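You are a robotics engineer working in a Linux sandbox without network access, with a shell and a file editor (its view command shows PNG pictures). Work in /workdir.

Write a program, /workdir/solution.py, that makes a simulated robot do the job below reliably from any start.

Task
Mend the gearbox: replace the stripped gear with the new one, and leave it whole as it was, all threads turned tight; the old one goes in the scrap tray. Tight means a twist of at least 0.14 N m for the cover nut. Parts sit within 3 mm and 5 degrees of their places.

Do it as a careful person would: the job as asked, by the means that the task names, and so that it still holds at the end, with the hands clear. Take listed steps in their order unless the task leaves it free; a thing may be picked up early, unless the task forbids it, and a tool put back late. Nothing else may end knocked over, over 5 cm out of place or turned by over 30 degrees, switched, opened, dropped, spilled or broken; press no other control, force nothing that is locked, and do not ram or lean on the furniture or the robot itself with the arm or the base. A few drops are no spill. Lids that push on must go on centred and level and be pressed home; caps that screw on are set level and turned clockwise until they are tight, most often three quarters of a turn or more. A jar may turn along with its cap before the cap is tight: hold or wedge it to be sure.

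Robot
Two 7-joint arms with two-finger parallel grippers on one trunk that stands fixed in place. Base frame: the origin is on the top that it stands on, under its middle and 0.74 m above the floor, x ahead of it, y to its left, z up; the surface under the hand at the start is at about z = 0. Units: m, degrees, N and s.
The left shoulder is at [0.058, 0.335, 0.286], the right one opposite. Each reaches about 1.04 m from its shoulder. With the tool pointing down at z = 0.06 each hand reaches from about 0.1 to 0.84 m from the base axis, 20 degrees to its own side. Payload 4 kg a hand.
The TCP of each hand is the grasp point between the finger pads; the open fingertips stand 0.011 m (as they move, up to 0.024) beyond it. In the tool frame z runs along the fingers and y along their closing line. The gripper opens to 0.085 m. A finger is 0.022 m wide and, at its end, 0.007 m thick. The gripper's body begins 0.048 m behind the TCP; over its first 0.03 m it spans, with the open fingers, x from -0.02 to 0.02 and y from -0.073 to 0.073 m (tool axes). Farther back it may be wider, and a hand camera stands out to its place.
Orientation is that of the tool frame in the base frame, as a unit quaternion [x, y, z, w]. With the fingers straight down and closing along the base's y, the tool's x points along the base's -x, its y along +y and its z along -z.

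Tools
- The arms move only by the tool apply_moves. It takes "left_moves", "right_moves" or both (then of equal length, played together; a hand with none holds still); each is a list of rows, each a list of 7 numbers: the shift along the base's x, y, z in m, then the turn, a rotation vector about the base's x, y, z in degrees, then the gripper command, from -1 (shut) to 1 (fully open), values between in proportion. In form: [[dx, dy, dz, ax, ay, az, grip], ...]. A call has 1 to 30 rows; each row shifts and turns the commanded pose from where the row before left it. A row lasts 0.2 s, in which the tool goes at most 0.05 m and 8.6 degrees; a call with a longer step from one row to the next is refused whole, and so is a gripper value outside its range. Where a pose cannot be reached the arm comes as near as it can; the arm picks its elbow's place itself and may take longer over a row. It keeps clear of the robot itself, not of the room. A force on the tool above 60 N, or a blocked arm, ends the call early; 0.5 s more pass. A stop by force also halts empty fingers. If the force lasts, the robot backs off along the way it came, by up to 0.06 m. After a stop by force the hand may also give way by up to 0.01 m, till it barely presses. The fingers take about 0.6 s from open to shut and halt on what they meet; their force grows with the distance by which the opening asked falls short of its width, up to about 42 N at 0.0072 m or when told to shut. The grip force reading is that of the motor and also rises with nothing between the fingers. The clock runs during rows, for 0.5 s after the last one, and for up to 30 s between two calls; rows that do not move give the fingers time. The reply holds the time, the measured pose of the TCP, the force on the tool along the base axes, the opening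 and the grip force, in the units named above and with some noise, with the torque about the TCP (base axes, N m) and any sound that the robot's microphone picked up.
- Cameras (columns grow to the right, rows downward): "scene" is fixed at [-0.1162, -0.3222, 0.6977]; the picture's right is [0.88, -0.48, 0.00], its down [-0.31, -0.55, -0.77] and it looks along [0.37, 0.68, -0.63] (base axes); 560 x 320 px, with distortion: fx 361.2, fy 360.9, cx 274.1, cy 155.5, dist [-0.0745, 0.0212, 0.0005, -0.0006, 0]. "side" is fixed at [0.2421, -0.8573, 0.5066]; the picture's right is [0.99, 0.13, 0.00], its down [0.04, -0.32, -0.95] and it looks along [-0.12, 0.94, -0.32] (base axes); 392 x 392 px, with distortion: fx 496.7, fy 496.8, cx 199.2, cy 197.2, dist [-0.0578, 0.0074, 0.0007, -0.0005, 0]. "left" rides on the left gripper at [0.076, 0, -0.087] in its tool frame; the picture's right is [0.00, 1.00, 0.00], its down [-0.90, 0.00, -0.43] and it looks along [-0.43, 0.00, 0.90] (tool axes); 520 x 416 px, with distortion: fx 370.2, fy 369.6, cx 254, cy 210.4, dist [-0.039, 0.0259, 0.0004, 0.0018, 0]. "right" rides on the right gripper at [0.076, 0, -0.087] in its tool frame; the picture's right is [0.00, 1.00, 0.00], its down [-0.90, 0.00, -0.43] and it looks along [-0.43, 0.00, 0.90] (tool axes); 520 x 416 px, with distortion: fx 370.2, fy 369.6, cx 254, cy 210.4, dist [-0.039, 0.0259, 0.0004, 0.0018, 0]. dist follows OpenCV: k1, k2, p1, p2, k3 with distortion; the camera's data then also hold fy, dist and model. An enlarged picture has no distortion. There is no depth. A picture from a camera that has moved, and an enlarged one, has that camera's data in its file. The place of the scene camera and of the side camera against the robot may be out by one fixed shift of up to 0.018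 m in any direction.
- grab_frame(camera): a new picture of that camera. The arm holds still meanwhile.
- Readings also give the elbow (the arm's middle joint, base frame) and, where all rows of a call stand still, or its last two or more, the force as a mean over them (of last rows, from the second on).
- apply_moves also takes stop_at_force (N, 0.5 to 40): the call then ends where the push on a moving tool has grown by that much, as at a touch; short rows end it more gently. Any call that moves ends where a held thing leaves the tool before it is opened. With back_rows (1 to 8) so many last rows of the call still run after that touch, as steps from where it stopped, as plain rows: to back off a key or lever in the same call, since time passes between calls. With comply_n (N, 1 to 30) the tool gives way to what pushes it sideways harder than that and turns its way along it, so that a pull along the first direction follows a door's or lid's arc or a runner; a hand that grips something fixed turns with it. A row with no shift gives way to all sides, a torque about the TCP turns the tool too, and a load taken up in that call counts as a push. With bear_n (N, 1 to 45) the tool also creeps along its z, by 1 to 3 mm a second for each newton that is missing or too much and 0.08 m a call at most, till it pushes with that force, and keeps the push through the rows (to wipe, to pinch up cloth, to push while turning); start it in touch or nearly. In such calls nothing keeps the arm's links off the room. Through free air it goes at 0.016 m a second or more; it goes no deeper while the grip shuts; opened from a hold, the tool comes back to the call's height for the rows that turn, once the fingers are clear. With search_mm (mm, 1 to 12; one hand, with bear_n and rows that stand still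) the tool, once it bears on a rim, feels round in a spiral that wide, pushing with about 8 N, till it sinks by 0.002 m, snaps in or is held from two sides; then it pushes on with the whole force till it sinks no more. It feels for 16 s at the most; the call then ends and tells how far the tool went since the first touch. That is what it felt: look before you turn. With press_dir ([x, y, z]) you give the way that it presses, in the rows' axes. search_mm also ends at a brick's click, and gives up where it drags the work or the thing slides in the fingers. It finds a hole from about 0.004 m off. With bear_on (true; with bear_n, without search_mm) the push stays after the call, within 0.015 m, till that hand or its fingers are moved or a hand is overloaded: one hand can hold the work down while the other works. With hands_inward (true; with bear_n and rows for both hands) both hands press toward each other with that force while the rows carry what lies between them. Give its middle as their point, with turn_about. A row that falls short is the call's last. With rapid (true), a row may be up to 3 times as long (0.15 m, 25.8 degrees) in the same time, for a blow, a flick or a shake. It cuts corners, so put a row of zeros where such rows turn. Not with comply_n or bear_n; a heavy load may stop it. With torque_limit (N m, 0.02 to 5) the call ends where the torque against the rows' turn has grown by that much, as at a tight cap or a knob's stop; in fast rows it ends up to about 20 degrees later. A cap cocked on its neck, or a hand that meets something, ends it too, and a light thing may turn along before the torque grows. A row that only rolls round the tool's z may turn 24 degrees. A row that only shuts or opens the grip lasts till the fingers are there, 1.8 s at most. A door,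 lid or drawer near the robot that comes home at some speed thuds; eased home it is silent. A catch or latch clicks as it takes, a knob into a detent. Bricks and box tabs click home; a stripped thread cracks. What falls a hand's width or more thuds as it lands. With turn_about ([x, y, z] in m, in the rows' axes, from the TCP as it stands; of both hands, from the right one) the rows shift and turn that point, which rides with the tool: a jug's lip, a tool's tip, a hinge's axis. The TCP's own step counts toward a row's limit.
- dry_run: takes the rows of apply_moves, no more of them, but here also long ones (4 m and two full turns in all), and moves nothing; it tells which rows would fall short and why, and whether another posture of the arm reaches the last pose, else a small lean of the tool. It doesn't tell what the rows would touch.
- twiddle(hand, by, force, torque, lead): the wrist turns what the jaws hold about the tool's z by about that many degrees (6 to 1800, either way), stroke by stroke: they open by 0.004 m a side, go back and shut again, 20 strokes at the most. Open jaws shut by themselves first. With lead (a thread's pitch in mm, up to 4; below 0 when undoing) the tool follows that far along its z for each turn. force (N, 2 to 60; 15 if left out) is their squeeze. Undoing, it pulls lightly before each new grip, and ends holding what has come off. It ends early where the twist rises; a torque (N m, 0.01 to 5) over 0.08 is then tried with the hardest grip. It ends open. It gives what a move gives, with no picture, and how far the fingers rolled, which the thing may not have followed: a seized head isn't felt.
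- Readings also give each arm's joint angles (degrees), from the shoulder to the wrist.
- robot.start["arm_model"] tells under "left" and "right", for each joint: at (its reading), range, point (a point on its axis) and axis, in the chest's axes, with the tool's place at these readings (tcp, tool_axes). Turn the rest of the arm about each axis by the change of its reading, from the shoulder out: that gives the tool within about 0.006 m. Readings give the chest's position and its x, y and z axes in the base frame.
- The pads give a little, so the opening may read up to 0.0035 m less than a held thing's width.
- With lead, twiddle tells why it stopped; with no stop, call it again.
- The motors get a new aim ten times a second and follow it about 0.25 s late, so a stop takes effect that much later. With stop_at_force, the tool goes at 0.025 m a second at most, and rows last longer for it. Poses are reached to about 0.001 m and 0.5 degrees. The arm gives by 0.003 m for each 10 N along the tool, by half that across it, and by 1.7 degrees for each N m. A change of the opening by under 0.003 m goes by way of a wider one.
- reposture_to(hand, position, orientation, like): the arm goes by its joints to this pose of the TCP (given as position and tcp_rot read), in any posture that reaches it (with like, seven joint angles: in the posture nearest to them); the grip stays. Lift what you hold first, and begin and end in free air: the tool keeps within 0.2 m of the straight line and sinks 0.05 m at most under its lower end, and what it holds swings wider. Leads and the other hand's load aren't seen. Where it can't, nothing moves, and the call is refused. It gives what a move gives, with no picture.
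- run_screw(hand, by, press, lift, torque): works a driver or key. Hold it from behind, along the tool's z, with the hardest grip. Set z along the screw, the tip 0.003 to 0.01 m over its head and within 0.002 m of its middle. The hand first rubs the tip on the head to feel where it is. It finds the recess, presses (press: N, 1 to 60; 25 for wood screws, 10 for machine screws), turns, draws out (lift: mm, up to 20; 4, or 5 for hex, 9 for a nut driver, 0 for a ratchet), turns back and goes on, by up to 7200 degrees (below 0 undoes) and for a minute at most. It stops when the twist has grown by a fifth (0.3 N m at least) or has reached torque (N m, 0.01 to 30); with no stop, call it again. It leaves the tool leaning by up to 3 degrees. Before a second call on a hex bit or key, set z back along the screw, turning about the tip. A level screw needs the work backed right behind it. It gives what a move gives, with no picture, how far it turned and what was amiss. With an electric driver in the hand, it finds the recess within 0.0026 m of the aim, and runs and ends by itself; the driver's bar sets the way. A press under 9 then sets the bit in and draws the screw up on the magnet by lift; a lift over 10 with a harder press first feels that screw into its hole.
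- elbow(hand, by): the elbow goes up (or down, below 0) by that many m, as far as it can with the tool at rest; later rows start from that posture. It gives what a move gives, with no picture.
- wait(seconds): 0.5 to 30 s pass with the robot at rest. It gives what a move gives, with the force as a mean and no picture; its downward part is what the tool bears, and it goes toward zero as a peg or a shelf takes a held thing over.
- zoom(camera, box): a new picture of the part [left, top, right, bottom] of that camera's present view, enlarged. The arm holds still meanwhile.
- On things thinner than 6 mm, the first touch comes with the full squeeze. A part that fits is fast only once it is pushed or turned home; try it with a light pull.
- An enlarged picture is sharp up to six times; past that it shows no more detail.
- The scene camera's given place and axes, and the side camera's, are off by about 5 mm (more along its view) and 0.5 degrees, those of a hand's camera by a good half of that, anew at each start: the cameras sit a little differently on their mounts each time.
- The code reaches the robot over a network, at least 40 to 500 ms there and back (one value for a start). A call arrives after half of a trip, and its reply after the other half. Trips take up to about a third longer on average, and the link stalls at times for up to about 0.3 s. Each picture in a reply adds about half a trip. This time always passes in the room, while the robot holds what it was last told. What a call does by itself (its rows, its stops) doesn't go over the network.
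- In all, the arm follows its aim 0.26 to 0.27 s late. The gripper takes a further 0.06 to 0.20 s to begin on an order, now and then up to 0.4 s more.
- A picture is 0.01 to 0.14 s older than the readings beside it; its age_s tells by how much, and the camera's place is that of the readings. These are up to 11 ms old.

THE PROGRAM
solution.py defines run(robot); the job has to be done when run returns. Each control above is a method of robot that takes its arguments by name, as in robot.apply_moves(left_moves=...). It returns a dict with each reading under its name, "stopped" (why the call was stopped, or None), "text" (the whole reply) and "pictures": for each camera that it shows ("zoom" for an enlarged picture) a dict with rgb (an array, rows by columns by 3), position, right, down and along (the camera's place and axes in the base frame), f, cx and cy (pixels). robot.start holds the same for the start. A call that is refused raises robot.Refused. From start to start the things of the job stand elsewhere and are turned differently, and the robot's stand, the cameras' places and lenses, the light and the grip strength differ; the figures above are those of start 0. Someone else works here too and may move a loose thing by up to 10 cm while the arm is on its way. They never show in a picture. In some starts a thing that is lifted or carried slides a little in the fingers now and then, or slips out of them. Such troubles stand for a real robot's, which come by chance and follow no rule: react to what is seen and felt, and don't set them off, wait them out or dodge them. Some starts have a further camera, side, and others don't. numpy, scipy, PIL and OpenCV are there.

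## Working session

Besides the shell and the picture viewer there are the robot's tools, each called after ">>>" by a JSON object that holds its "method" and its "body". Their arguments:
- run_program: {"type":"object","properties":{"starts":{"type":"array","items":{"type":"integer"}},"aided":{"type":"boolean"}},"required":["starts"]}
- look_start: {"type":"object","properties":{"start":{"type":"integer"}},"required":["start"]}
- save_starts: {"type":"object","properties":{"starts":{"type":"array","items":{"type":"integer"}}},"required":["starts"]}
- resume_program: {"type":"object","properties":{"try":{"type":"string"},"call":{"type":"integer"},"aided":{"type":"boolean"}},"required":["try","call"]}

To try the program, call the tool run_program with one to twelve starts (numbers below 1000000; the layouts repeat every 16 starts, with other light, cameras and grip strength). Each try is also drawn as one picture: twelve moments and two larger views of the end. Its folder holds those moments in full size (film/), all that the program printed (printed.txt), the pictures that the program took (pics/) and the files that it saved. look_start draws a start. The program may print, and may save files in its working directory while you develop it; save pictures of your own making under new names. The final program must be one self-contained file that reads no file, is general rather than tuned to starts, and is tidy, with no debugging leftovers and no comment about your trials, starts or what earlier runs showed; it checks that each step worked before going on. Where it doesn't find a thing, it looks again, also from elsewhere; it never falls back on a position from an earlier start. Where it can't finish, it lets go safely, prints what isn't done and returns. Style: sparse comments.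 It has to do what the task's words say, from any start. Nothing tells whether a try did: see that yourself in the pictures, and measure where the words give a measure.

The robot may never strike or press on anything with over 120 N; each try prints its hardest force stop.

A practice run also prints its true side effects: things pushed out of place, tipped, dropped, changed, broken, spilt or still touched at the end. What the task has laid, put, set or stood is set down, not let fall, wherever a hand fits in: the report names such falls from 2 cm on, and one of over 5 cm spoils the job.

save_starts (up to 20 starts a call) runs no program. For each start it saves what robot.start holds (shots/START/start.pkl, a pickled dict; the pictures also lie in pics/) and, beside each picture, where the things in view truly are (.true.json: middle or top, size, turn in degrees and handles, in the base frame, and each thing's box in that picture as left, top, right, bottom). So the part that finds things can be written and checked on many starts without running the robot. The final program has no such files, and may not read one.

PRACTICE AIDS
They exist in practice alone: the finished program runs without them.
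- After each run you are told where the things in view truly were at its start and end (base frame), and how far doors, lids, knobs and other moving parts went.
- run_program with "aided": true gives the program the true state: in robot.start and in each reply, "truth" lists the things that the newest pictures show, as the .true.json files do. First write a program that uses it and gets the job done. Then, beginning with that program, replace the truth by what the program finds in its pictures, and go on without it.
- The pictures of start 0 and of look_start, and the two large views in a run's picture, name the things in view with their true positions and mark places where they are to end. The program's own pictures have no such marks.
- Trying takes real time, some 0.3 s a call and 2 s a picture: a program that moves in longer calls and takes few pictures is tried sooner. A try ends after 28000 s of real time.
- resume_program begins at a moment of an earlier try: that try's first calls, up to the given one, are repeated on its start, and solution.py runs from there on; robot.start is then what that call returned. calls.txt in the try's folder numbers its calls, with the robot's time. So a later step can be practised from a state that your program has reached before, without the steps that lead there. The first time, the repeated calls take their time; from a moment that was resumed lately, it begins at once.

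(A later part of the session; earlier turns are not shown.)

>>> {"method": "run_program", "body": {"starts": [112,113,114,115,116,117,118,119,120,121,122,123], "aided": true}}

```text
start 112: the program ran to its end; ended at 701 s after 441 calls; force stops 0; side effects: none; picture: runs/067_start112/film.png
truly, at the start (base frame, m): new gear middle [0.262, 0.419, 0.024], turned -95.0 degrees; clutch spindle middle [0.16, 0.173, 0.057], turned -90.0 degrees; gear cover middle [0.16, 0.19, 0.058], turned -90.0 degrees; cover nut middle [0.16, 0.228, 0.069], turned -90.0 degrees; stripped gear middle [0.16, 0.197, 0.046], turned -90.0 degrees; scrap tray top [0.177, 0.039, 0.004], turned -106.0 degrees; gearbox leaflet middle [0.391, 0.153, 0.133], turned -90.0 degrees; scrap tray middle [0.177, 0.039, 0.013], turned -106.0 degrees; gear block middle [0.17, 0.335, 0.009], turned -90.0 degrees; former cheek middle [0.213, -0.192, 0.02], turned -88.0 degrees; coil former leaflet middle [0.384, -0.36, 0.133], turned -90.0 degrees
truly, at the end (base frame, m): new gear middle [0.262, 0.419, 0.024], turned -95.0 degrees; clutch spindle middle [0.139, -0.031, 0.031], turned -90.0 degrees; gear cover middle [0.139, -0.069, 0.004], turned -90.0 degrees; cover nut middle [0.09, 0.119, 0.007], turned -2.0 degrees; stripped gear middle [0.188, 0.043, 0.024], turned 148.0 degrees; scrap tray top [0.177, 0.039, 0.004], turned -106.0 degrees; scrap tray middle [0.177, 0.039, 0.013], turned -106.0 degrees; gearbox leaflet middle [0.391, 0.153, 0.133], turned -90.0 degrees; former cheek middle [0.213, -0.192, 0.02], turned -88.0 degrees; former cheek middle [0.125, -0.192, 0.02], turned -90.0 degrees; cheek rest middle [0.125, -0.192, 0.009], turned -90.0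 degrees; gear block middle [0.17, 0.335, 0.009], turned -90.0 degrees; coil former leaflet middle [0.384, -0.36, 0.133], turned -90.0 degrees
stripped gear from [240 200 109] > [206 259  14] t113 ok 492 s 5 []
stripped gear from [226 164 110] > [232 183  14] t113 ok 155 s 3 []
The gearbox is mended.
sim 701 s, real 875 s, 441 calls

start 113: the program ran to its end; ended at 641 s after 358 calls; force stops 0; side effects: none; picture: runs/067_start113/film.png
truly, at the start (base frame, m): new gear middle [0.239, 0.323, 0.024], turned 78.0 degrees; clutch spindle middle [0.16, 0.173, 0.057], turned -90.0 degrees; gear cover middle [0.16, 0.19, 0.058], turned -90.0 degrees; cover nut middle [0.16, 0.228, 0.069], turned -90.0 degrees; stripped gear middle [0.16, 0.197, 0.046], turned -90.0 degrees; scrap tray top [0.011, 0.18, 0.004], turned 171.0 degrees; gearbox leaflet middle [0.39, 0.182, 0.133], turned -89.0 degrees; former cheek middle [0.213, -0.192, 0.02], turned -88.0 degrees; gear block middle [0.17, 0.335, 0.009], turned -90.0 degrees
truly, at the end (base frame, m): new gear middle [0.239, 0.323, 0.024], turned 78.0 degrees; clutch spindle middle [0.22, 0.047, 0.031], turned -90.0 degrees; gear cover middle [0.22, 0.009, 0.004], turned -90.0 degrees; cover nut middle [0.159, 0.08, 0.007], turned 57.0 degrees; stripped gear middle [0.011, 0.18, 0.028], turned -64.0 degrees; scrap tray top [0.011, 0.18, 0.004], turned 171.0 degrees; scrap tray middle [0.011, 0.18, 0.013], turned 171.0 degrees; gear block middle [0.17, 0.335, 0.009], turned -90.0 degrees; gearbox leaflet middle [0.39, 0.182, 0.133], turned -89.0 degrees; narrow wedge block middle [0.065, 0.985, 0.009], turned -90.0 degrees; former cheek middle [0.037, -0.192, 0.02], turned -92.0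 degrees; cheek rest middle [0.125, -0.192, 0.009], turned -90.0 degrees
stripped gear from [184 202 114] > [168 186  57] t36 ok 578 s 3 ['nut sticks', 'has slipped out']
The gearbox is mended.
sim 640 s, real 807 s, 358 calls

start 114: the program ran to its end; ended at 703 s after 516 calls; force stops 0; side effects: none; picture: runs/067_start114/film.png
truly, at the start (base frame, m): new gear middle [0.241, 0.186, 0.024], turned 70.0 degrees; clutch spindle middle [0.16, 0.173, 0.057], turned -90.0 degrees; gear cover middle [0.16, 0.19, 0.058], turned -90.0 degrees; cover nut middle [0.16, 0.228, 0.069], turned -90.0 degrees; stripped gear middle [0.16, 0.197, 0.046], turned -90.0 degrees; scrap tray top [0.044, 0.172, 0.004], turned -12.0 degrees; gearbox leaflet middle [0.391, 0.178, 0.133], turned -90.0 degrees; former cheek middle [0.213, -0.192, 0.02], turned -88.0 degrees
truly, at the end (base frame, m): new gear middle [0.241, 0.186, 0.024], turned 70.0 degrees; clutch spindle middle [0.16, 0.173, 0.057], turned -92.0 degrees; gear cover middle [0.16, 0.19, 0.058], turned -90.0 degrees; cover nut middle [0.165, 0.069, 0.01], turned 108.0 degrees; stripped gear middle [0.16, 0.197, 0.046], turned -99.0 degrees; scrap tray top [0.042, 0.172, 0.004], turned -13.0 degrees; scrap tray middle [0.042, 0.172, 0.013], turned -13.0 degrees; gear block middle [0.17, 0.335, 0.009], turned -90.0 degrees; gearbox leaflet middle [0.391, 0.178, 0.133], turned -90.0 degrees; former cheek middle [0.125, -0.192, 0.02], turned -90.0 degrees; former cheek middle [0.213, -0.192, 0.02], turned -88.0 degrees; cheek rest middle [0.125, -0.192, 0.009], turned -90.0 degrees; former cheek middle [0.037, -0.192, 0.02], turned -92.0 degrees
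cover from [159 -10  75] > [162 -12   5] t0 ok 255 s 3 []
cover from [160  63 113] > [125 103  15] t14 ok 78 s 3 []
cover from [160 -10  75] > [159 -10   5] t0 ok 75 s 3 []
cover from [160 100 112] > [163 124  40] t47 ok 123 s 4 []
cover from [129   5 113] > [131  65  13] t16 ok 127 s 4 ['had to be drawn into open']
The gearbox is mended.
sim 703 s, real 909 s, 516 calls

start 115: the program ran to its end; ended at 755 s after 504 calls; force stops 0; side effects: none; picture: runs/067_start115/film.png
truly, at the start (base frame, m): new gear middle [0.238, 0.304, 0.024], turned 177.0 degrees; clutch spindle middle [0.16, 0.173, 0.057], turned -90.0 degrees; gear cover middle [0.16, 0.19, 0.058], turned -90.0 degrees; cover nut middle [0.16, 0.228, 0.069], turned -90.0 degrees; stripped gear middle [0.16, 0.197, 0.046], turned -90.0 degrees; scrap tray top [0.141, 0.032, 0.004], turned -103.0 degrees; gearbox leaflet middle [0.384, 0.193, 0.133], turned -89.0 degrees; gear block middle [0.17, 0.335, 0.009], turned -90.0 degrees; scrap tray middle [0.141, 0.032, 0.013], turned -103.0 degrees; former cheek middle [0.213, -0.192, 0.02], turned -88.0 degrees
truly, at the end (base frame, m): new gear middle [0.16, 0.197, 0.046], turned -131.0 degrees; clutch spindle middle [0.191, -0.043, 0.031], turned -90.0 degrees; gear cover middle [0.218, -0.07, 0.004], turned -45.0 degrees; cover nut middle [0.23, 0.099, 0.007], turned 56.0 degrees; stripped gear middle [0.141, 0.031, 0.028], turned -89.0 degrees; scrap tray top [0.141, 0.032, 0.004], turned -103.0 degrees; gear block middle [0.17, 0.335, 0.009], turned -90.0 degrees; gearbox leaflet middle [0.384, 0.193, 0.133], turned -89.0 degrees; scrap tray middle [0.141, 0.032, 0.013], turned -103.0 degrees; former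 cheek middle [0.125, -0.192, 0.02], turned -90.0 degrees; former cheek middle [0.213, -0.192, 0.02], turned -88.0 degrees; cheek rest middle [0.125, -0.192, 0.009], turned -90.0 degrees
new gear from [159 197 121] > [165 167  56] t72 ok 455 s 4 []
new gear from [240 199 109] > [258 201  21] t37 ok 250 s 5 ['does not go home', 'is not where it was']
The gearbox is mended.
sim 755 s, real 913 s, 504 calls

start 116: the program ran to its end; ended at 659 s after 471 calls; force stops 0; side effects: none; picture: runs/067_start116/film.png
truly, at the start (base frame, m): new gear middle [0.05, 0.146, 0.024], turned -16.0 degrees; clutch spindle middle [0.16, 0.173, 0.057], turned -90.0 degrees; gear cover middle [0.16, 0.19, 0.058], turned -90.0 degrees; cover nut middle [0.16, 0.228, 0.069], turned -90.0 degrees; stripped gear middle [0.16, 0.197, 0.046], turned -90.0 degrees; scrap tray top [0.123, 0.037, 0.004], turned -91.0 degrees; gearbox leaflet middle [0.36, 0.206, 0.133], turned -85.0 degrees; gear block middle [0.17, 0.335, 0.009], turned -90.0 degrees; scrap tray middle [0.123, 0.037, 0.013], turned -91.0 degrees; former cheek middle [0.213, -0.192, 0.02], turned -88.0 degrees
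truly, at the end (base frame, m): new gear middle [0.05, 0.146, 0.024], turned -16.0 degrees; clutch spindle middle [0.16, 0.172, 0.057], turned -90.0 degrees; gear cover middle [0.159, 0.19, 0.058], turned -90.0 degrees; cover nut middle [0.251, 0.064, 0.007], turned 64.0 degrees; stripped gear middle [0.16, 0.197, 0.046], turned -90.0 degrees; scrap tray top [0.123, 0.037, 0.004], turned -91.0 degrees; gearbox leaflet middle [0.36, 0.206, 0.133], turned -85.0 degrees; gear block middle [0.17, 0.335, 0.009], turned -90.0 degrees; scrap tray middle [0.123, 0.037, 0.013], turned -91.0 degrees; former cheek middle [0.125, -0.192, 0.02], turned -90.0 degrees; former cheek middle [0.213, -0.192, 0.02], turned -88.0 degrees; cheek rest middle [0.125, -0.192, 0.009], turned -90.0 degrees; former cheek middle [0.037, -0.192, 0.02], turned -92.0 degrees
cover from [206  -2 113] > [196  63  14] t9 ok 317 s 4 ['had to be drawn into open']
cover from [220 -51  74] > [221 -51   5] t0 ok 77 s 3 []
cover from [217 -39 112] > [200  23   5] t0 ok 144 s 4 ['had to be drawn into open']
cover from [221 -51  76] > [219 -53   5] t0 ok 75 s 3 []
The gearbox is mended.
sim 659 s, real 873 s, 471 calls

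start 117: the program ran to its end; ended at 626 s after 437 calls; force stops 0; side effects: none; picture: runs/067_start117/film.png
truly, at the start (base frame, m): new gear middle [0.229, 0.102, 0.024], turned -15.0 degrees; clutch spindle middle [0.16, 0.223, 0.057], turned -90.0 degrees; gear cover middle [0.16, 0.24, 0.058], turned -90.0 degrees; cover nut middle [0.16, 0.278, 0.069], turned -90.0 degrees; stripped gear middle [0.16, 0.247, 0.046], turned -90.0 degrees; scrap tray top [0.071, 0.169, 0.004], turned -8.0 degrees; gearbox leaflet middle [0.385, 0.264, 0.133], turned -88.0 degrees; former cheek middle [0.213, -0.142, 0.02], turned -88.0 degrees; coil former leaflet middle [0.384, -0.31, 0.133], turned -90.0 degrees; former cheek middle [0.125, -0.142, 0.02], turned -90.0 degrees; gear block middle [0.17, 0.385, 0.009], turned -90.0 degrees; cheek rest middle [0.125, -0.142, 0.009], turned -90.0 degrees
truly, at the end (base frame, m): new gear middle [0.229, 0.102, 0.024], turned -15.0 degrees; clutch spindle middle [0.16, 0.223, 0.057], turned -90.0 degrees; gear cover middle [0.16, 0.24, 0.058], turned -90.0 degrees; cover nut middle [0.151, 0.11, 0.007], turned -114.0 degrees; stripped gear middle [0.16, 0.247, 0.046], turned -90.0 degrees; scrap tray top [0.071, 0.169, 0.004], turned -8.0 degrees; scrap tray middle [0.071, 0.169, 0.013], turned -8.0 degrees; gearbox leaflet middle [0.385, 0.264, 0.133], turned -88.0 degrees; gear block middle [0.17, 0.385, 0.009], turned -90.0 degrees; former cheek middle [0.125, -0.142, 0.02], turned -90.0 degrees; former cheek middle [0.213, -0.142, 0.02], turned -88.0 degrees; cheek rest middle [0.125, -0.142, 0.009], turned -90.0 degrees; former cheek middle [0.037, -0.142, 0.02], turned -92.0 degrees
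cover from [161 160 114] > [158 231  89] t31 ok 582 s 10 ['does not come down to bench', 'does not come down to bench', 'there is no way to put  down', 'is not where it was', 'has slipped out', 'had to be drawn into open', 'had to be drawn into open']
The gearbox is mended.
sim 626 s, real 836 s, 437 calls

start 118: the program ran to its end; ended at 649 s after 421 calls; force stops 0; side effects: none; picture: runs/067_start118/film.png
truly, at the start (base frame, m): new gear middle [0.249, 0.389, 0.024], turned -141.0 degrees; clutch spindle middle [0.16, 0.173, 0.057], turned -90.0 degrees; gear cover middle [0.16, 0.19, 0.058], turned -90.0 degrees; cover nut middle [0.16, 0.228, 0.069], turned -90.0 degrees; stripped gear middle [0.16, 0.197, 0.046], turned -90.0 degrees; scrap tray top [0.209, 0.003, 0.004], turned -124.0 degrees; gearbox leaflet middle [0.389, 0.204, 0.133], turned -90.0 degrees; scrap tray middle [0.209, 0.003, 0.013], turned -124.0 degrees; gear block middle [0.17, 0.335, 0.009], turned -90.0 degrees; former cheek middle [0.213, -0.192, 0.02], turned -88.0 degrees
truly, at the end (base frame, m): new gear middle [0.249, 0.389, 0.024], turned -141.0 degrees; clutch spindle middle [0.16, 0.173, 0.057], turned -90.0 degrees; gear cover middle [0.16, 0.19, 0.058], turned -90.0 degrees; cover nut middle [0.141, 0.08, 0.007], turned 64.0 degrees; stripped gear middle [0.16, 0.197, 0.046], turned -90.0 degrees; scrap tray top [0.21, 0.003, 0.004], turned -124.0 degrees; gear block middle [0.17, 0.335, 0.009], turned -90.0 degrees; gearbox leaflet middle [0.389, 0.204, 0.133], turned -90.0 degrees; scrap tray middle [0.21, 0.003, 0.013], turned -124.0 degrees; former cheek middle [0.125, -0.192, 0.02], turned -90.0 degrees; former cheek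 middle [0.213, -0.192, 0.02], turned -88.0 degrees; cheek rest middle [0.125, -0.192, 0.009], turned -90.0 degrees
cover from [141  61 114] > [138  75  19] t0 ok 280 s 3 []
cover from [122 -69  74] > [121 -72   5] t0 ok 91 s 3 []
cover from [126 -34 112] > [121  24  13] t8 ok 138 s 4 ['there is no way to put  down']
cover from [142  78 113] > [166  64  26] t8 ok 87 s 3 []
The gearbox is mended.
sim 648 s, real 822 s, 421 calls

start 119: the program ran to its end; ended at 831 s after 615 calls; force stops 0; side effects: none; picture: runs/067_start119/film.png
truly, at the start (base frame, m): new gear middle [0.085, 0.101, 0.024], turned -32.0 degrees; clutch spindle middle [0.16, 0.173, 0.057], turned -90.0 degrees; gear cover middle [0.16, 0.19, 0.058], turned -90.0 degrees; cover nut middle [0.16, 0.228, 0.069], turned -90.0 degrees; stripped gear middle [0.16, 0.197, 0.046], turned -90.0 degrees; scrap tray top [0.168, -0.001, 0.004], turned -79.0 degrees; gearbox leaflet middle [0.379, 0.157, 0.133], turned -90.0 degrees; scrap tray middle [0.168, -0.001, 0.013], turned -79.0 degrees; former cheek middle [0.213, -0.192, 0.02], turned -88.0 degrees; gear block middle [0.17, 0.335, 0.009], turned -90.0 degrees; coil former leaflet middle [0.384, -0.36, 0.133], turned -90.0 degrees; former cheek middle [0.125, -0.192, 0.02], turned -90.0 degrees; cheek rest middle [0.125, -0.192, 0.009], turned -90.0 degrees
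truly, at the end (base frame, m): new gear middle [0.085, 0.101, 0.024], turned -32.0 degrees; clutch spindle middle [0.16, 0.173, 0.057], turned -91.0 degrees; gear cover middle [0.16, 0.19, 0.058], turned -90.0 degrees; cover nut middle [0.17, 0.09, 0.007], turned 58.0 degrees; stripped gear middle [0.16, 0.197, 0.046], turned -86.0 degrees; scrap tray top [0.168, -0.001, 0.004], turned -79.0 degrees; gear block middle [0.17, 0.335, 0.009], turned -90.0 degrees; gearbox leaflet middle [0.379, 0.157, 0.133], turned -90.0 degrees; scrap tray middle [0.168, -0.001, 0.013], turned -79.0 degrees; former cheek middle [0.125, -0.192, 0.02], turned -90.0 degrees
cover from [ 82 198 114] > [ 93 210   5] t0 ok 455 s 4 ['nut sticks', 'has slipped out', 'had to be drawn into open']
cover from [ 92 193 112] > [159 189  47] t0 FAILED 328 s 9 ['is out of reach', 'is out of reach', 'is out of reach', 'is out of reach', 'is out of reach', 'is out of reach', 'is out of reach', 'is out of reach']
The gearbox is mended.
sim 831 s, real 1125 s, 615 calls

start 120: the program ran to its end; ended at 727 s after 474 calls; force stops 0; side effects: none; picture: runs/067_start120/film.png
truly, at the start (base frame, m): new gear middle [0.242, 0.301, 0.024], turned -83.0 degrees; clutch spindle middle [0.16, 0.173, 0.057], turned -90.0 degrees; gear cover middle [0.16, 0.19, 0.058], turned -90.0 degrees; cover nut middle [0.16, 0.228, 0.069], turned -90.0 degrees; stripped gear middle [0.16, 0.197, 0.046], turned -90.0 degrees; scrap tray top [0.175, 0.06, 0.004], turned 11.0 degrees; gearbox leaflet middle [0.384, 0.19, 0.133], turned -90.0 degrees; scrap tray middle [0.175, 0.06, 0.013], turned 11.0 degrees; former cheek middle [0.213, -0.192, 0.02], turned -88.0 degrees; former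 cheek middle [0.125, -0.192, 0.02], turned -90.0 degrees; cheek rest middle [0.125, -0.192, 0.009], turned -90.0 degrees; gear block middle [0.17, 0.335, 0.009], turned -90.0 degrees; coil former leaflet middle [0.384, -0.36, 0.133], turned -90.0 degrees
truly, at the end (base frame, m): new gear middle [0.242, 0.301, 0.024], turned -83.0 degrees; clutch spindle middle [0.172, -0.026, 0.031], turned -90.0 degrees; gear cover middle [0.19, -0.06, 0.004], turned -60.0 degrees; cover nut middle [0.09, 0.14, 0.007], turned -4.0 degrees; stripped gear middle [0.175, 0.065, 0.024], turned 21.0 degrees; scrap tray top [0.175, 0.059, 0.004], turned 10.0 degrees; scrap tray middle [0.175, 0.059, 0.013], turned 10.0 degrees; gearbox leaflet middle [0.384, 0.19, 0.133], turned -90.0 degrees; former cheek middle [0.213, -0.192, 0.02], turned -88.0 degrees; former cheek middle [0.125, -0.192, 0.02], turned -90.0 degrees; cheek rest middle [0.125, -0.192, 0.009], turned -90.0 degrees; gear block middle [0.17, 0.335, 0.009], turned -90.0 degrees
stripped gear from [239 198 110] > [265 202  19] t101 ok 452 s 4 []
stripped gear from [240 140 108] > [189 129  20] t103 ok 221 s 5 ['does not come down to bench']
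The gearbox is mended.
sim 727 s, real 880 s, 474 calls

start 121: the program ran to its end; ended at 653 s after 448 calls; force stops 0; side effects: none; picture: runs/067_start121/film.png
truly, at the start (base frame, m): new gear middle [0.041, 0.111, 0.024], turned -163.0 degrees; clutch spindle middle [0.16, 0.173, 0.057], turned -90.0 degrees; gear cover middle [0.16, 0.19, 0.058], turned -90.0 degrees; cover nut middle [0.16, 0.228, 0.069], turned -90.0 degrees; scrap tray top [0.14, 0.022, 0.004], turned -74.0 degrees; gearbox leaflet middle [0.36, 0.202, 0.133], turned -92.0 degrees; scrap tray middle [0.14, 0.022, 0.013], turned -74.0 degrees; former cheek middle [0.213, -0.192, 0.02], turned -88.0 degrees; former cheek middle [0.125, -0.192, 0.02], turned -90.0 degrees; coil former leaflet middle [0.384, -0.36, 0.133], turned -90.0 degrees; cheek rest middle [0.125, -0.192, 0.009], turned -90.0 degrees
truly, at the end (base frame, m): new gear middle [0.041, 0.111, 0.024], turned -163.0 degrees; clutch spindle middle [0.16, 0.173, 0.057], turned -89.0 degrees; gear cover middle [0.16, 0.19, 0.058], turned -90.0 degrees; cover nut middle [0.1, 0.129, 0.007], turned 0.0 degrees; stripped gear middle [0.16, 0.197, 0.046], turned -90.0 degrees; scrap tray top [0.135, 0.006, 0.004], turned -74.0 degrees; gearbox leaflet middle [0.36, 0.202, 0.133], turned -92.0 degrees; scrap tray middle [0.135, 0.006, 0.013], turned -74.0 degrees; gear block middle [0.17, 0.335, 0.009], turned -90.0 degrees; former cheek middle [0.125, -0.192, 0.02], turned -90.0 degrees; former cheek middle [0.213, -0.192, 0.02], turned -88.0 degrees; cheek rest middle [0.125, -0.192, 0.009], turned -90.0 degrees; former cheek middle [0.037, -0.192, 0.02], turned -92.0 degrees
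cover from [221 -68 114] > [217 -13  23] t22 ok 284 s 4 ['there is no way to put  down']
cover from [189  58 113] > [177  96  21] t35 ok 322 s 6 ['had to be drawn into open', 'had to be drawn into open', 'had to be drawn into open']
The gearbox is mended.
sim 652 s, real 855 s, 448 calls

start 122: the program ran to its end; ended at 631 s after 354 calls; force stops 0; side effects: none; picture: runs/067_start122/film.png
truly, at the start (base frame, m): new gear middle [0.065, 0.218, 0.024], turned -33.0 degrees; clutch spindle middle [0.16, 0.173, 0.057], turned -90.0 degrees; gear cover middle [0.16, 0.19, 0.058], turned -90.0 degrees; cover nut middle [0.16, 0.228, 0.069], turned -90.0 degrees; scrap tray top [0.126, 0.012, 0.004], turned -117.0 degrees; gearbox leaflet middle [0.356, 0.119, 0.133], turned -91.0 degrees; scrap tray middle [0.126, 0.012, 0.013], turned -117.0 degrees; former cheek middle [0.213, -0.192, 0.02], turned -88.0 degrees; former cheek middle [0.125, -0.192, 0.02], turned -90.0 degrees; cheek rest middle [0.125, -0.192, 0.009], turned -90.0 degrees; coil former leaflet middle [0.384, -0.36, 0.133], turned -90.0 degrees
truly, at the end (base frame, m): new gear middle [0.065, 0.218, 0.024], turned -33.0 degrees; clutch spindle middle [0.07, 0.071, 0.031], turned -105.0 degrees; gear cover middle [0.07, 0.109, 0.004], turned 89.0 degrees; cover nut middle [0.181, 0.09, 0.007], turned -108.0 degrees; stripped gear middle [0.126, 0.012, 0.028], turned 141.0 degrees; scrap tray top [0.126, 0.012, 0.004], turned -117.0 degrees; scrap tray middle [0.126, 0.012, 0.013], turned -117.0 degrees; gearbox leaflet middle [0.356, 0.119, 0.133], turned -91.0 degrees; former cheek middle [0.125, -0.192, 0.02], turned -90.0 degrees; cheek rest middle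 [0.125, -0.192, 0.009], turned -90.0 degrees; former cheek middle [0.213, -0.192, 0.02], turned -88.0 degrees; former cheek middle [0.037, -0.192, 0.02], turned -92.0 degrees; gear block middle [0.17, 0.335, 0.009], turned -90.0 degrees
stripped gear from [127 127 116] > [161 179  63] t37 ok 426 s 3 []
stripped gear from [120 111 109] > [120 110  24] t0 ok 90 s 3 []
stripped gear from [122  50 109] > [126  12  28] t0 ok 55 s 2 []
The gearbox is mended.
sim 630 s, real 787 s, 354 calls

start 123: the program ran to its end; ended at 639 s after 405 calls; force stops 0; side effects: none; picture: runs/067_start123/film.png
truly, at the start (base frame, m): new gear middle [0.081, 0.05, 0.024], turned -161.0 degrees; clutch spindle middle [0.16, 0.173, 0.057], turned -90.0 degrees; gear cover middle [0.16, 0.19, 0.058], turned -90.0 degrees; cover nut middle [0.16, 0.228, 0.069], turned -90.0 degrees; stripped gear middle [0.16, 0.197, 0.046], turned -90.0 degrees; scrap tray top [0.196, 0.071, 0.004], turned -80.0 degrees; gearbox leaflet middle [0.362, 0.207, 0.133], turned -89.0 degrees; scrap tray middle [0.196, 0.071, 0.013], turned -80.0 degrees; gear block middle [0.17, 0.335, 0.009], turned -90.0 degrees; former cheek middle [0.213, -0.192, 0.02], turned -88.0 degrees
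truly, at the end (base frame, m): new gear middle [0.16, 0.197, 0.046], turned -162.0 degrees; clutch spindle middle [0.122, -0.017, 0.031], turned -90.0 degrees; gear cover middle [0.141, -0.05, 0.004], turned -60.0 degrees; cover nut middle [0.09, 0.14, 0.007], turned 1.0 degrees; stripped gear middle [0.196, 0.072, 0.028], turned -91.0 degrees; scrap tray top [0.196, 0.071, 0.004], turned -80.0 degrees; gearbox leaflet middle [0.362, 0.207, 0.133], turned -89.0 degrees; scrap tray middle [0.196, 0.071, 0.013], turned -80.0 degrees; gear block middle [0.17, 0.335, 0.009], turned -90.0 degrees; former cheek middle [0.125, -0.192, 0.02], turned -90.0 degrees; former cheek middle [0.213, -0.192, 0.02], turned -88.0 degrees; cheek rest middle [0.125, -0.192, 0.009], turned -90.0 degrees
new gear from [159 198 120] > [159 191  63] t37 ok 589 s 3 []
The gearbox is mended.
sim 639 s, real 854 s, 405 calls
```

```bash
cd /workdir; grep "^#" runs/067_start119/log.txt | cut -c1-170 | awk '/DROP/{c++} c>=2' | head -70; echo; grep -n "sticks" runs/067_start119/log.txt runs/067_start113/log.txt; cat dev/lg.sh
```

```text
# DROP cover share 0.03 [0.092, 0.1933, 0.1121, -270.081, -0.6479, -0.0005]
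# TROUBLE the cover has slipped out
# == find cover
# lying 0.18 err [-70.5, 251.4, -54.0] t0/0
# lying 0.12 err [-181.3, -276.9, -54.0] t0/0
# lying 0.16 err [14.5, -1.1, -54.0] t0/0
# guesses [('0.45 0.56', 'err [-1.9, -0.9, 3.1] t1/0'), ('0.45 0.57', 'err [-1.9, -0.9, 3.1] t1/0'), ('0.19 0.46', 'err [-7.5, -32.8, 15.9] t60/0'), ('0.19 0.45', 'err [4
# watch 0.23 err [16.6, -31.9, -54.0] t0/0
# inspect cover 0.59 err [-0.6, -1.0, -12.0] t0/0 
# == pick cover
# TROUBLE the cover is out of reach
# == find cover
# lying 0.09 err [-228.2, 149.6, -54.0] t0/0
# lying 0.17 err [-125.7, -319.3, -54.0] t0/0
# lying 0.00 None
# guesses [('0.49 0.59', 'err [-0.6, -1.1, 4.1] t1/0'), ('0.49 0.58', 'err [-0.6, -1.1, 4.0] t2/0'), ('0.49 0.57', 'err [-0.6, -1.1, 4.0] t1/0'), ('0.26 0.49', 'err [-1.2
# watch 0.23 err [16.1, -31.4, -54.0] t0/0
# inspect cover 0.60 err [-0.5, -1.0, -12.0] t1/0 
# == pick cover
# TROUBLE the cover is out of reach
# == find cover
# lying 0.09 err [-227.7, 149.4, -54.0] t0/0
# lying 0.16 err [-50.5, -74.8, -54.0] t0/0
# lying 0.00 None
# guesses [('0.47 0.58', 'err [-0.5, -1.1, 3.5] t1/0'), ('0.47 0.57', 'err [-0.5, -1.1, 3.5] t1/0'), ('0.25 0.53', 'err [-1.0, -29.9, -13.3] t42/0'), ('0.23 0.54', 'err [
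# watch 0.22 err [16.0, -32.1, -54.0] t0/0
# inspect cover 0.59 err [-0.5, -0.9, -12.0] t1/0 
# == pick cover
# TROUBLE the cover is out of reach
# == find cover
# lying 0.09 err [-227.1, 148.3, -54.0] t0/0
# lying 0.17 err [-125.9, -318.8, -54.0] t0/0
# lying 0.21 err [-46.9, -99.1, -54.0] t0/0
# guesses [('0.49 0.59', 'err [-0.5, -1.2, 3.5] t1/0'), ('0.49 0.58', 'err [-0.5, -1.2, 3.5] t1/0'), ('0.49 0.58', 'err [-0.5, -1.2, 3.5] t2/0'), ('0.49 0.58', 'err [-0.5
# watch 0.23 err [16.6, -31.4, -54.0] t0/0
# inspect cover 0.60 err [-0.6, -1.0, -12.0] t1/0 
# == pick cover
# TROUBLE the cover is out of reach
# == find cover
# lying 0.09 err [-227.2, 146.1, -54.0] t0/0
# lying 0.19 err [-192.6, -315.1, -54.0] t0/0
# lying 0.00 None
# guesses [('0.49 0.59', 'err [-0.4, -1.1, 3.2] t1/0'), ('0.49 0.59', 'err [-0.4, -1.1, 3.2] t0/0'), ('0.49 0.59', 'err [-0.4, -1.1, 3.2] t1/0'), ('0.49 0.58', 'err [-0.4
# watch 0.22 err [15.9, -30.7, -54.0] t0/0
# inspect cover 0.59 err [-0.5, -0.9, -12.0] t0/0 
# == pick cover
# TROUBLE the cover is out of reach
# == find cover
# lying 0.09 err [-227.9, 148.8, -54.0] t0/0
# lying 0.16 err [-50.5, -74.8, -54.0] t0/0
# lying 0.00 None
# guesses [('0.50 0.59', 'err [-0.5, -1.0, 3.6] t1/0'), ('0.50 0.59', 'err [-0.5, -1.0, 3.6] t1/0'), ('0.50 0.58', 'err [-0.5, -1.0, 3.6] t1/0'), ('0.25 0.48', 'err [-1.8
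# watch 0.22 err [16.2, -31.4, -54.0] t0/0
# inspect cover 0.60 err [-0.5, -1.0, -12.0] t1/0 
# == pick cover
# TROUBLE the cover is out of reach
# == find cover
# lying 0.09 err [-228.9, 151.6, -54.0] t0/0
# lying 0.17 err [-125.5, -318.6, -54.0] t0/0
# lying 0.00 None
# guesses [('0.49 0.59', 'err [-0.4, -1.1, 3.1] t1/0'), ('0.49 0.58', 'err [-0.4, -1.1, 3.1] t1/0'), ('0.48 0.57', 'err [-0.4, -1.1, 3.0] t1/0'), ('0.16 0.51', 'err [-41.
# watch 0.27 err [15.9, -24.5, -54.0] t0/0
# inspect cover 0.60 err [-0.4, -1.0, -12.0] t1/0 
# == pick cover
# TROUBLE the cover is out of reach
# == find cover
# lying 0.09 err [-227.5, 147.4, -54.0] t0/0
# lying 0.17 err [-125.3, -318.5, -54.0] t0/0
# lying 0.00 None
# guesses [('0.49 0.58', 'err [-0.4, -1.0, 3.1] t2/0'), ('0.49 0.58', 'err [-0.4, -1.0, 3.0] t2/0'), ('0.49 0.57', 'err [-0.4, -1.0, 3.0] t2/0'), ('0.49 0.57', 'err [-0.4

runs/067_start119/log.txt:110:# TROUBLE the nut sticks
runs/067_start113/log.txt:108:# TROUBLE the nut sticks
#!/bin/bash
# lg.sh run from to : compact log
awk -v a=$2 -v b=$3 '{ if ($1+0>0) n=$1+0; if (n>=a && n<=b) print }' /workdir/runs/$1/log.txt | sed -E 's/right hand out of reach, approached as far as the arm can/OOR/; s/stopped in row ([0-9]+) \(right hand\): /S\1 /; s/the force on the tool changed by as much as was asked/force/; s/; the commanded pose.*//; s/right hand would fall short: row [0-9, ]+//; s/stops so far: [0-9]+//; s/the arm would meet //; s/; (no clear|another) posture.*//; s/ \(1 is at the shoulder\)//' | awk '{ if ($2=="dry") { d++; if (d<=2) print } else { if (d>2) print "  ..." d " dry"; d=0; print } }' | cut -c1-${4:-190}
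```

```bash
cd /workdir; sed -n 88,135p runs/067_start119/log.txt | cut -c1-220; echo; sed -n 92,125p runs/067_start113/log.txt | cut -c1-220
```

```text
75 dry no 15: right hand would fall short: row 3, 4, 5, 6, 7, 8, 9, 10, 11 (row 3: the arm would meet the other arm; short by 0.006 m and 7.0 degrees; another posture of the arm reaches the last pose)
76 dry ok
77 app7 t93.8 [169.7 171.1 139.8] y-188.8 l26.5 F[-0.4, -0.6, -0.8] M[0.01, 0.02, 0.04] w28.5 g0  E[-2, -6, 60] 
78 elb t95.1 [169.3 171.2 139.4] y-189.0 l26.5 F[0.2, 0.6, -0.1] M[-0.04, 0.01, -0.02] w28.5 g0 by=0.3 E[0, -6, 60] right hand out of reach, approached as far as the arm can: row 1
79 app8 t98.4 [128.8 216.8 118.8] y-165.3 l44.8 F[-0.9, -0.2, -1.6] M[0.02, 0.02, -0.03] w28.5 g0  E[1, -3, 57] 
80 app1 t99.3 [129.0 217.2 110.8] y-165.4 l44.9 F[-0.6, -0.5, -1.1] M[-0.02, -0.01, -0.02] w28.5 g0  E[1, -2, 57] 
81 pic look nut
# look nut 0.60 err [-1.9, -1.5, 9.0] t180/0
82 app1 t100.4 [125.1 217.8 111.3] y-164.8 l44.8 F[-0.1, -0.3, 0.4] M[0.01, -0.01, 0.02] w28.5 g0  E[1, -2, 57] 
83 app7 t102.5 [144.8 223.0 89.8] y-164.9 l45.2 F[-0.6, 0.0, -0.5] M[-0.03, 0.02, 0.0] w28.5 g0 stop=4 E[1, -1, 56] 
84 app1 t103.3 [144.9 223.9 90.1] y-165.1 l45.2 F[-0.6, -2.0, 0.8] M[0.04, 0.01, 0.0] w28.5 g0  E[1, -1, 56] 
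85 app1 t104.2 [144.9 223.9 90.0] y-165.4 l45.2 F[-0.1, 1.0, 0.9] M[-0.02, 0.01, 0.0] w28.5 g0  E[1, -1, 56] 
86 app1 t105.0 [145.8 222.9 89.8] y-165.4 l45.2 F[-0.9, -0.1, 0.3] M[0.03, 0.0, 0.03] w28.5 g0  E[1, -1, 56] 
87 app1 t106.3 [145.7 223.5 89.9] y-165.3 l45.2 F[-0.6, 0.9, 1.4] M[-0.06, -0.05, -0.02] w20.0 g30  E[1, -1, 56] nut[160, 227, 69] y-90 t0 
88 pic held nut
# held nut 0.53 err [-1.5, -0.1, 9.0] t180/0 change [0.5, 0.0, 0.0]
89 app10 t107.8 [145.8 223.4 90.0] y-165.0 l44.9 F[-1.4, 2.0, 0.1] M[-0.06, -0.01, 0.05] w20.0 g29 stop=10 E[1, -1, 56] stopped in row 3 (right hand): the force on the tool changed by as much as was asked; the commanded 
90 app5 t109.4 [145.7 223.5 90.0] y-165.1 l45.0 F[-0.2, -2.2, 0.4] M[0.1, 0.05, 0.03] w20.0 g30 comp=1 E[1, -1, 55] nut[160, 228, 69] y-90 t0 
91 app10 t110.8 [145.7 223.6 90.4] y-165.1 l44.4 F[-0.1, -1.2, -0.4] M[-0.02, 0.05, 0.0] w20.0 g29 stop=15,comp=2 E[1, -1, 56] stopped in row 4 (right hand): the force on the tool changed by as much as was asked; the com
92 app5 t112.4 [145.7 223.5 90.4] y-165.1 l44.6 F[0.2, 0.6, 0.4] M[0.04, 0.0, 0.02] w20.0 g30 comp=1 E[1, -1, 56] 
93 app1 t113.3 [145.7 223.5 90.4] y-165.1 l44.6 F[0.4, 0.3, 0.9] M[0.04, 0.0, 0.05] w20.0 g30 stop=3 E[1, -1, 56] 
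94 app1 t114.9 [145.9 223.8 89.4] y-165.1 l44.6 F[0.1, 0.2, 0.5] M[0.0, 0.01, 0.01] w28.0 g0  E[1, -1, 55] 
# TROUBLE the nut sticks
95 app1 t115.9 [145.7 224.2 89.6] y-165.1 l44.6 F[-0.4, 1.4, 0.5] M[0.0, 0.0, 0.03] w35.6 g0  E[1, -1, 55] strip[160, 197, 46] y-90 t1 
96 app8 t118.2 [145.2 223.5 125.1] y-165.2 l44.5 F[0.0, 0.4, 0.0] M[0.0, -0.01, 0.0] w35.9 g0 stop=10 E[2, -3, 58] strip[160, 197, 46] y-88 t0 
# == find nut
97 app1 t119.8 [145.4 223.4 125.1] y-165.0 l44.6 F[-0.2, 1.0, 0.1] M[-0.02, 0.01, 0.0] w85.2 g0  E[2, -3, 58] 
98 dry no 7: right hand would fall short: row 2, 3, 4, 5, 6, 7 (row 2: the arm would meet the robot's body; short by 0.012 m and 6.0 degrees; another posture of the arm reaches the last pose)
99 dry no 8: right hand would fall short: row 2, 3 (row 2: the arm would meet the robot's body; short by 0.016 m and 0.0 degrees; another posture of the arm reaches the last pose)
100 dry no 10: right hand would fall short: row 3 (row 3: the arm would meet the other arm; short by 0.0 m and 7.0 degrees; another posture of the arm reaches the last pose)
101 dry ok
102 app7 t122.7 [190.1 122.0 124.9] y-179.8 l0.2 F[-0.5, -0.5, -0.7] M[0.02, 0.02, -0.04] w85.2 g0  E[21, -13, 62] 
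103 elb t124.5 [189.8 122.0 124.7] y-179.8 l0.1 F[-0.4, 0.4, -0.7] M[-0.02, 0.03, -0.01] w85.2 g0 by=0.3 E[14, -12, 64] right hand out of reach, approached as far as the arm can: row 1
104 app5 t126.2 [128.7 227.0 208.0] y-179.9 l0.2 F[0.5, -0.2, 0.0] M[0.03, 0.0, -0.01] w85.2 g0  E[11, -7, 61] 
105 pic around nut
# lying 0.00 None
106 dry ok
107 app13 t130.3 [158.8 197.4 212.1] y-90.2 l-0.3 F[-0.3, -0.2, -0.9] M[0.02, -0.02, -0.04] w85.2 g0  E[18, -10, 61] forme[213, -192, 20] y-88 t0 
108 pic around nut
# lying 0.00 None
109 dry ok
110 app11 t134.0 [157.8 223.4 211.5] y-168.6 l-0.2 F[0.0, 0.7, 0.3] M[0.01, 0.0, -0.02] w85.2 g0  E[13, -7, 61] 
111 app13 t137.2 [157.9 257.7 209.4] y-270.3 l0.2 F[-0.2, 0.8, -0.1] M[0.01, 0.01, 0.01] w85.2 g0  E[8, -3, 59] 
112 pic around nut
# lying 0.00 None
# guesses [('0.70 0.51', 'err [-0.6, -0.6, 2.4] t3/0'), ('0.70 0.51', 'err [-0.7, -0.6, 2.4] t3/0'), ('0.70 0.49', 'err [-0.6, -0.6, 2.3] t3/0'), ('0.52 0.32', 'err [173.7, 87.3, -13.3] t81/0')]
113 dry ok
114 app3 t142.5 [159.8 257.4 173.0] y-269.7 l-0.0 F[0.0, 0.4, 0.0] M[0.01, 0.02, 0.01] w85.2 g0  E[8, -3, 58] 

79 app8 t125.2 [124.8 220.5 119.7] y-165.3 l44.9 F[-0.8, -0.3, 0.0] M[0.01, 0.01, -0.03] w28.1 g0  E[1, -2, 57] forme[213, -192, 20] y-88 t0 
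80 app1 t126.4 [125.9 220.3 110.7] y-165.2 l45.0 F[0.1, 0.4, -0.1] M[0.04, -0.01, 0.03] w28.1 g0  E[0, -2, 57] forme[37, -192, 20] y-92 t0 
81 pic look nut
# look nut 0.60 err [-2.0, -1.4, 9.0] t180/0
82 app1 t128.2 [125.7 218.2 111.5] y-165.1 l45.0 F[-0.7, 0.6, 0.4] M[0.02, 0.01, 0.0] w28.1 g0  E[1, -2, 57] 
83 app6 t130.4 [146.8 223.0 90.0] y-165.2 l45.0 F[0.7, -0.4, 0.4] M[0.02, -0.01, -0.03] w28.1 g0 stop=4 E[2, -1, 56] 
84 app1 t131.7 [145.3 223.8 89.8] y-165.2 l45.0 F[-0.8, 1.3, -0.1] M[0.01, 0.03, 0.01] w28.1 g0  E[2, -1, 55] 
85 app1 t133.4 [145.4 223.7 89.7] y-165.2 l45.0 F[-1.1, -1.2, 1.0] M[-0.01, 0.03, 0.0] w19.9 g37  E[1, -1, 56] 
86 pic held nut
# held nut 0.55 err [-1.3, -0.8, 9.0] t180/0 change [0.8, -0.0, 0.0]
87 app10 t135.6 [145.5 223.7 89.8] y-165.1 l45.0 F[0.2, 0.0, 0.3] M[-0.04, 0.06, 0.08] w19.9 g37 stop=10 E[2, -1, 56] stopped in row 3 (right hand): the force on the tool changed by as much as was asked; the commanded po
88 app5 t137.6 [145.5 223.6 89.8] y-165.2 l44.9 F[1.0, -0.6, 0.5] M[0.08, 0.0, -0.05] w19.9 g37 comp=1 E[2, -1, 55] 
89 app10 t139.2 [145.6 223.7 90.1] y-165.0 l44.3 F[-0.6, 0.0, -0.2] M[-0.09, 0.06, -0.01] w19.9 g36 stop=15,comp=2 E[2, -1, 56] nut[160, 227, 69] y-90 t0 stopped in row 4 (right hand): the force on the tool changed by as
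90 app5 t141.2 [145.6 223.7 90.1] y-164.9 l44.4 F[-0.2, -0.1, -0.8] M[0.06, 0.0, -0.06] w19.9 g37 comp=1 E[2, -1, 56] nut[160, 228, 69] y-90 t0 
91 app1 t142.7 [145.6 223.7 90.1] y-165.0 l44.4 F[-1.1, 0.1, -0.1] M[0.03, -0.02, -0.02] w19.9 g37 stop=3 E[2, -1, 56] stopped in row 1 (right hand): the force on the tool changed by as much as was asked; the commanded p
92 app1 t144.6 [145.6 223.7 90.0] y-165.0 l44.4 F[0.4, 0.3, 0.2] M[-0.01, 0.03, 0.01] w28.2 g0  E[2, -1, 56] 
# TROUBLE the nut sticks
93 app1 t145.9 [145.4 224.1 90.2] y-164.9 l44.4 F[-1.1, 0.7, -0.3] M[0.05, 0.01, 0.03] w35.4 g0  E[2, -1, 56] strip[160, 197, 46] y-90 t1 
94 app8 t148.5 [145.9 224.6 125.7] y-165.0 l44.4 F[-0.3, 0.4, -0.5] M[0.01, -0.01, 0.0] w36.0 g0 stop=10 E[2, -3, 58] strip[160, 197, 46] y-88 t0 
# == find nut
95 app1 t150.4 [145.8 224.6 125.5] y-165.0 l44.4 F[0.1, 0.3, -0.4] M[-0.04, 0.0, -0.01] w85.2 g0  E[2, -3, 58] 
96 dry no 7: right hand would fall short: row 2, 3, 4, 5, 6, 7 (row 2: the arm would meet the robot's body; short by 0.011 m and 6.0 degrees; another posture of the arm reaches the last pose)
97 dry no 8: right hand would fall short: row 2, 3, 4 (row 2: the arm would meet the robot's body; short by 0.016 m and 0.0 degrees; another posture of the arm reaches the last pose)
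98 dry no 10: right hand would fall short: row 3, 4, 5, 6, 7, 8, 9, 10 (row 3: the arm would meet the other arm; short by 0.0 m and 8.0 degrees; another posture of the arm reaches the last pose)
99 dry ok
100 app7 t154.8 [190.7 118.6 125.9] y-179.8 l0.2 F[0.3, 0.2, 0.8] M[0.02, 0.0, 0.0] w85.2 g0  E[21, -13, 63] 
101 app4 t156.6 [142.6 205.1 191.2] y-179.9 l0.2 F[0.3, -0.1, -0.8] M[-0.03, 0.05, 0.01] w85.2 g0  E[18, -9, 61] 
102 app1 t157.7 [130.1 226.1 208.8] y-179.9 l0.2 F[0.5, 0.4, 0.0] M[0.0, -0.02, -0.01] w85.2 g0  E[17, -8, 60] 
103 pic around nut
# lying 0.00 None
104 dry ok
105 app11 t162.7 [153.9 202.5 211.9] y-105.0 l-0.0 F[-0.8, 0.0, 0.4] M[-0.01, 0.01, -0.04] w85.2 g0  E[23, -10, 59] forme[213, -192, 20] y-88 t0 
106 elb t165.1 [153.2 202.6 212.0] y-105.0 l-0.1 F[-0.1, -0.3, 0.3] M[0.0, 0.03, 0.02] w85.2 g0 by=0.3 E[14, -9, 62] right hand out of reach, approached as far as the arm can: row 1
107 app2 t166.5 [157.5 197.7 209.7] y-90.0 l0.0 F[0.6, 0.9, 0.3] M[-0.03, 0.02, -0.01] w85.2 g0  E[15, -10, 63] 
```

```bash
cd /workdir; grep -n "^#" runs/067_start119/log.txt | head -40 | cut -c1-200; echo; grep -n "^#" runs/067_start113/log.txt | head -24 | cut -c1-200; for s in 112 114 115 116 117 118 120 121 122 123; do grep -m3 "== " runs/067_start$s/log.txt | tr '\n' ' '; echo; done
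```

```text
38:# calibrated 5 0.6578 [0.1595, 0.1893, -0.0] 89.9461 [0.0009, 0.0037, 0.0064, 0.0017, -0.0011, 0.0015]
39:# chart scrap tray [('0.47 0.59', 'err [-0.2, 0.0, -0.5] t0/0'), ('0.47 0.59', 'err [-0.2, 0.0, -0.5] t0/0')]
40:# chart new gear [('0.36 0.68', 'err [-1.0, -0.1, 0.0] t0/0'), ('0.14 0.52', 'err [213.8, 14.9, 0.0] t0/0')]
41:# == unscrew
47:# TROUBLE the fingers met something beside the nut
50:# == find nut
55:# lying 0.00 None
59:# lying 0.00 None
63:# lying 0.00 None
64:# guesses [('0.68 0.51', 'err [-0.6, -0.9, 2.1] t4/0'), ('0.69 0.51', 'err [-0.7, -0.9, 2.2] t5/0'), ('0.69 0.51', 'err [-0.6, -0.9, 2.1] t4/0'), ('0.52 0.37', 'err [187.2, -197.2, -58.4] t53/0')]
72:# watch 0.00 None
83:# inspect nut 0.80 err [-0.2, -0.5, 9.0] t180/0 
84:# == pick nut
95:# look nut 0.60 err [-1.9, -1.5, 9.0] t180/0
103:# held nut 0.53 err [-1.5, -0.1, 9.0] t180/0 change [0.5, 0.0, 0.0]
110:# TROUBLE the nut sticks
113:# == find nut
123:# lying 0.00 None
127:# lying 0.00 None
132:# lying 0.00 None
133:# guesses [('0.70 0.51', 'err [-0.6, -0.6, 2.4] t3/0'), ('0.70 0.51', 'err [-0.7, -0.6, 2.4] t3/0'), ('0.70 0.49', 'err [-0.6, -0.6, 2.3] t3/0'), ('0.52 0.32', 'err [173.7, 87.3, -13.3] t81/0')]
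141:# watch 0.00 None
151:# inspect nut 0.79 err [-0.4, -0.7, 1.9] t2/0 
152:# == unscrew
161:# span -285 -90
218:# turned 2308.8493
220:# == set down nut
225:# held nut 0.81 err [-0.4, -0.4, -0.1] t0/1 change [-0.0, 0.0, 0.0]
232:# short -0.1009
236:# look nut 0.84 err [-0.3, -0.0, 0.0] t0/0
237:# == pick cover
245:# look cover 0.62 err [-0.4, 0.1, -0.0] t0/0
251:# held cover 0.57 err [-0.9, -0.1, -0.0] t1/0 change [0.3, 0.6, 0.0]
253:# == set down cover
258:# DROP cover share 0.03 [0.0815, 0.1977, 0.1135, -269.837, -0.3246, -0.3237]
259:# TROUBLE the cover has slipped out
261:# == find cover
287:# lying 0.60 err [-1.3, -1.1, -4.0] t0/6
298:# watch 0.64 err [-1.0, -0.6, -4.0] t1/6
299:# velocity [-0.012, 0.008, 0.0] 0.58 0.59

38:# calibrated 5 0.6076 [0.16, 0.1894, -0.0] 89.7459 [-0.0005, 0.0017, -0.0016, 0.0029, 0.0008, 0.0044]
39:# chart scrap tray [('0.50 0.59', 'err [0.9, 0.3, -0.5] t0/0'), ('0.50 0.58', 'err [0.9, 0.3, -0.5] t0/0')]
40:# chart new gear [('0.36 0.63', 'err [0.2, -1.4, 0.0] t0/0'), ('0.14 0.46', 'err [72.6, -185.0, 0.0] t0/0')]
41:# == unscrew
47:# TROUBLE the fingers met something beside the nut
50:# == find nut
55:# lying 0.00 None
59:# lying 0.00 None
63:# lying 0.00 None
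64:# guesses [('0.71 0.51', 'err [0.2, -0.6, 2.5] t3/0'), ('0.70 0.51', 'err [0.2, -0.6, 2.4] t3/0'), ('0.70 0.47', 'err [0.0, -0.4, 2.3] t4/0'), ('0.52 0.32', 'err [199.6, -165.4, -54.5] t51/0')]
72:# watch 0.00 None
83:# inspect nut 0.79 err [0.4, -0.5, 9.0] t180/0 
84:# == pick nut
95:# look nut 0.60 err [-2.0, -1.4, 9.0] t180/0
101:# held nut 0.55 err [-1.3, -0.8, 9.0] t180/0 change [0.8, -0.0, 0.0]
108:# TROUBLE the nut sticks
111:# == find nut
121:# lying 0.00 None
127:# lying 0.00 None
132:# lying 0.00 None
133:# guesses [('0.72 0.51', 'err [0.0, -0.6, 3.2] t3/0'), ('0.72 0.51', 'err [0.0, -0.6, 3.2] t2/0'), ('0.45 0.36', 'err [194.8, 129.7, -45.3] t17/0'), ('0.45 0.35', 'err [193.8, 129.1, -43.7] t21/0'
141:# watch 0.00 None
151:# inspect nut 0.79 err [0.1, -0.7, 3.1] t1/0 
152:# == unscrew
# == unscrew # == set down nut # == pick cover 
# == unscrew # == set down nut # == pick cover 
# == unscrew # == set down nut # == pick cover 
# == unscrew # == set down nut # == pick cover 
# == unscrew # == set down nut # == pick cover 
# == unscrew # == set down nut # == pick cover 
# == unscrew # == set down nut # == pick cover 
# == unscrew # == set down nut # == pick cover 
# == unscrew # == set down nut # == pick cover 
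# == unscrew # == set down nut # == pick cover 
```

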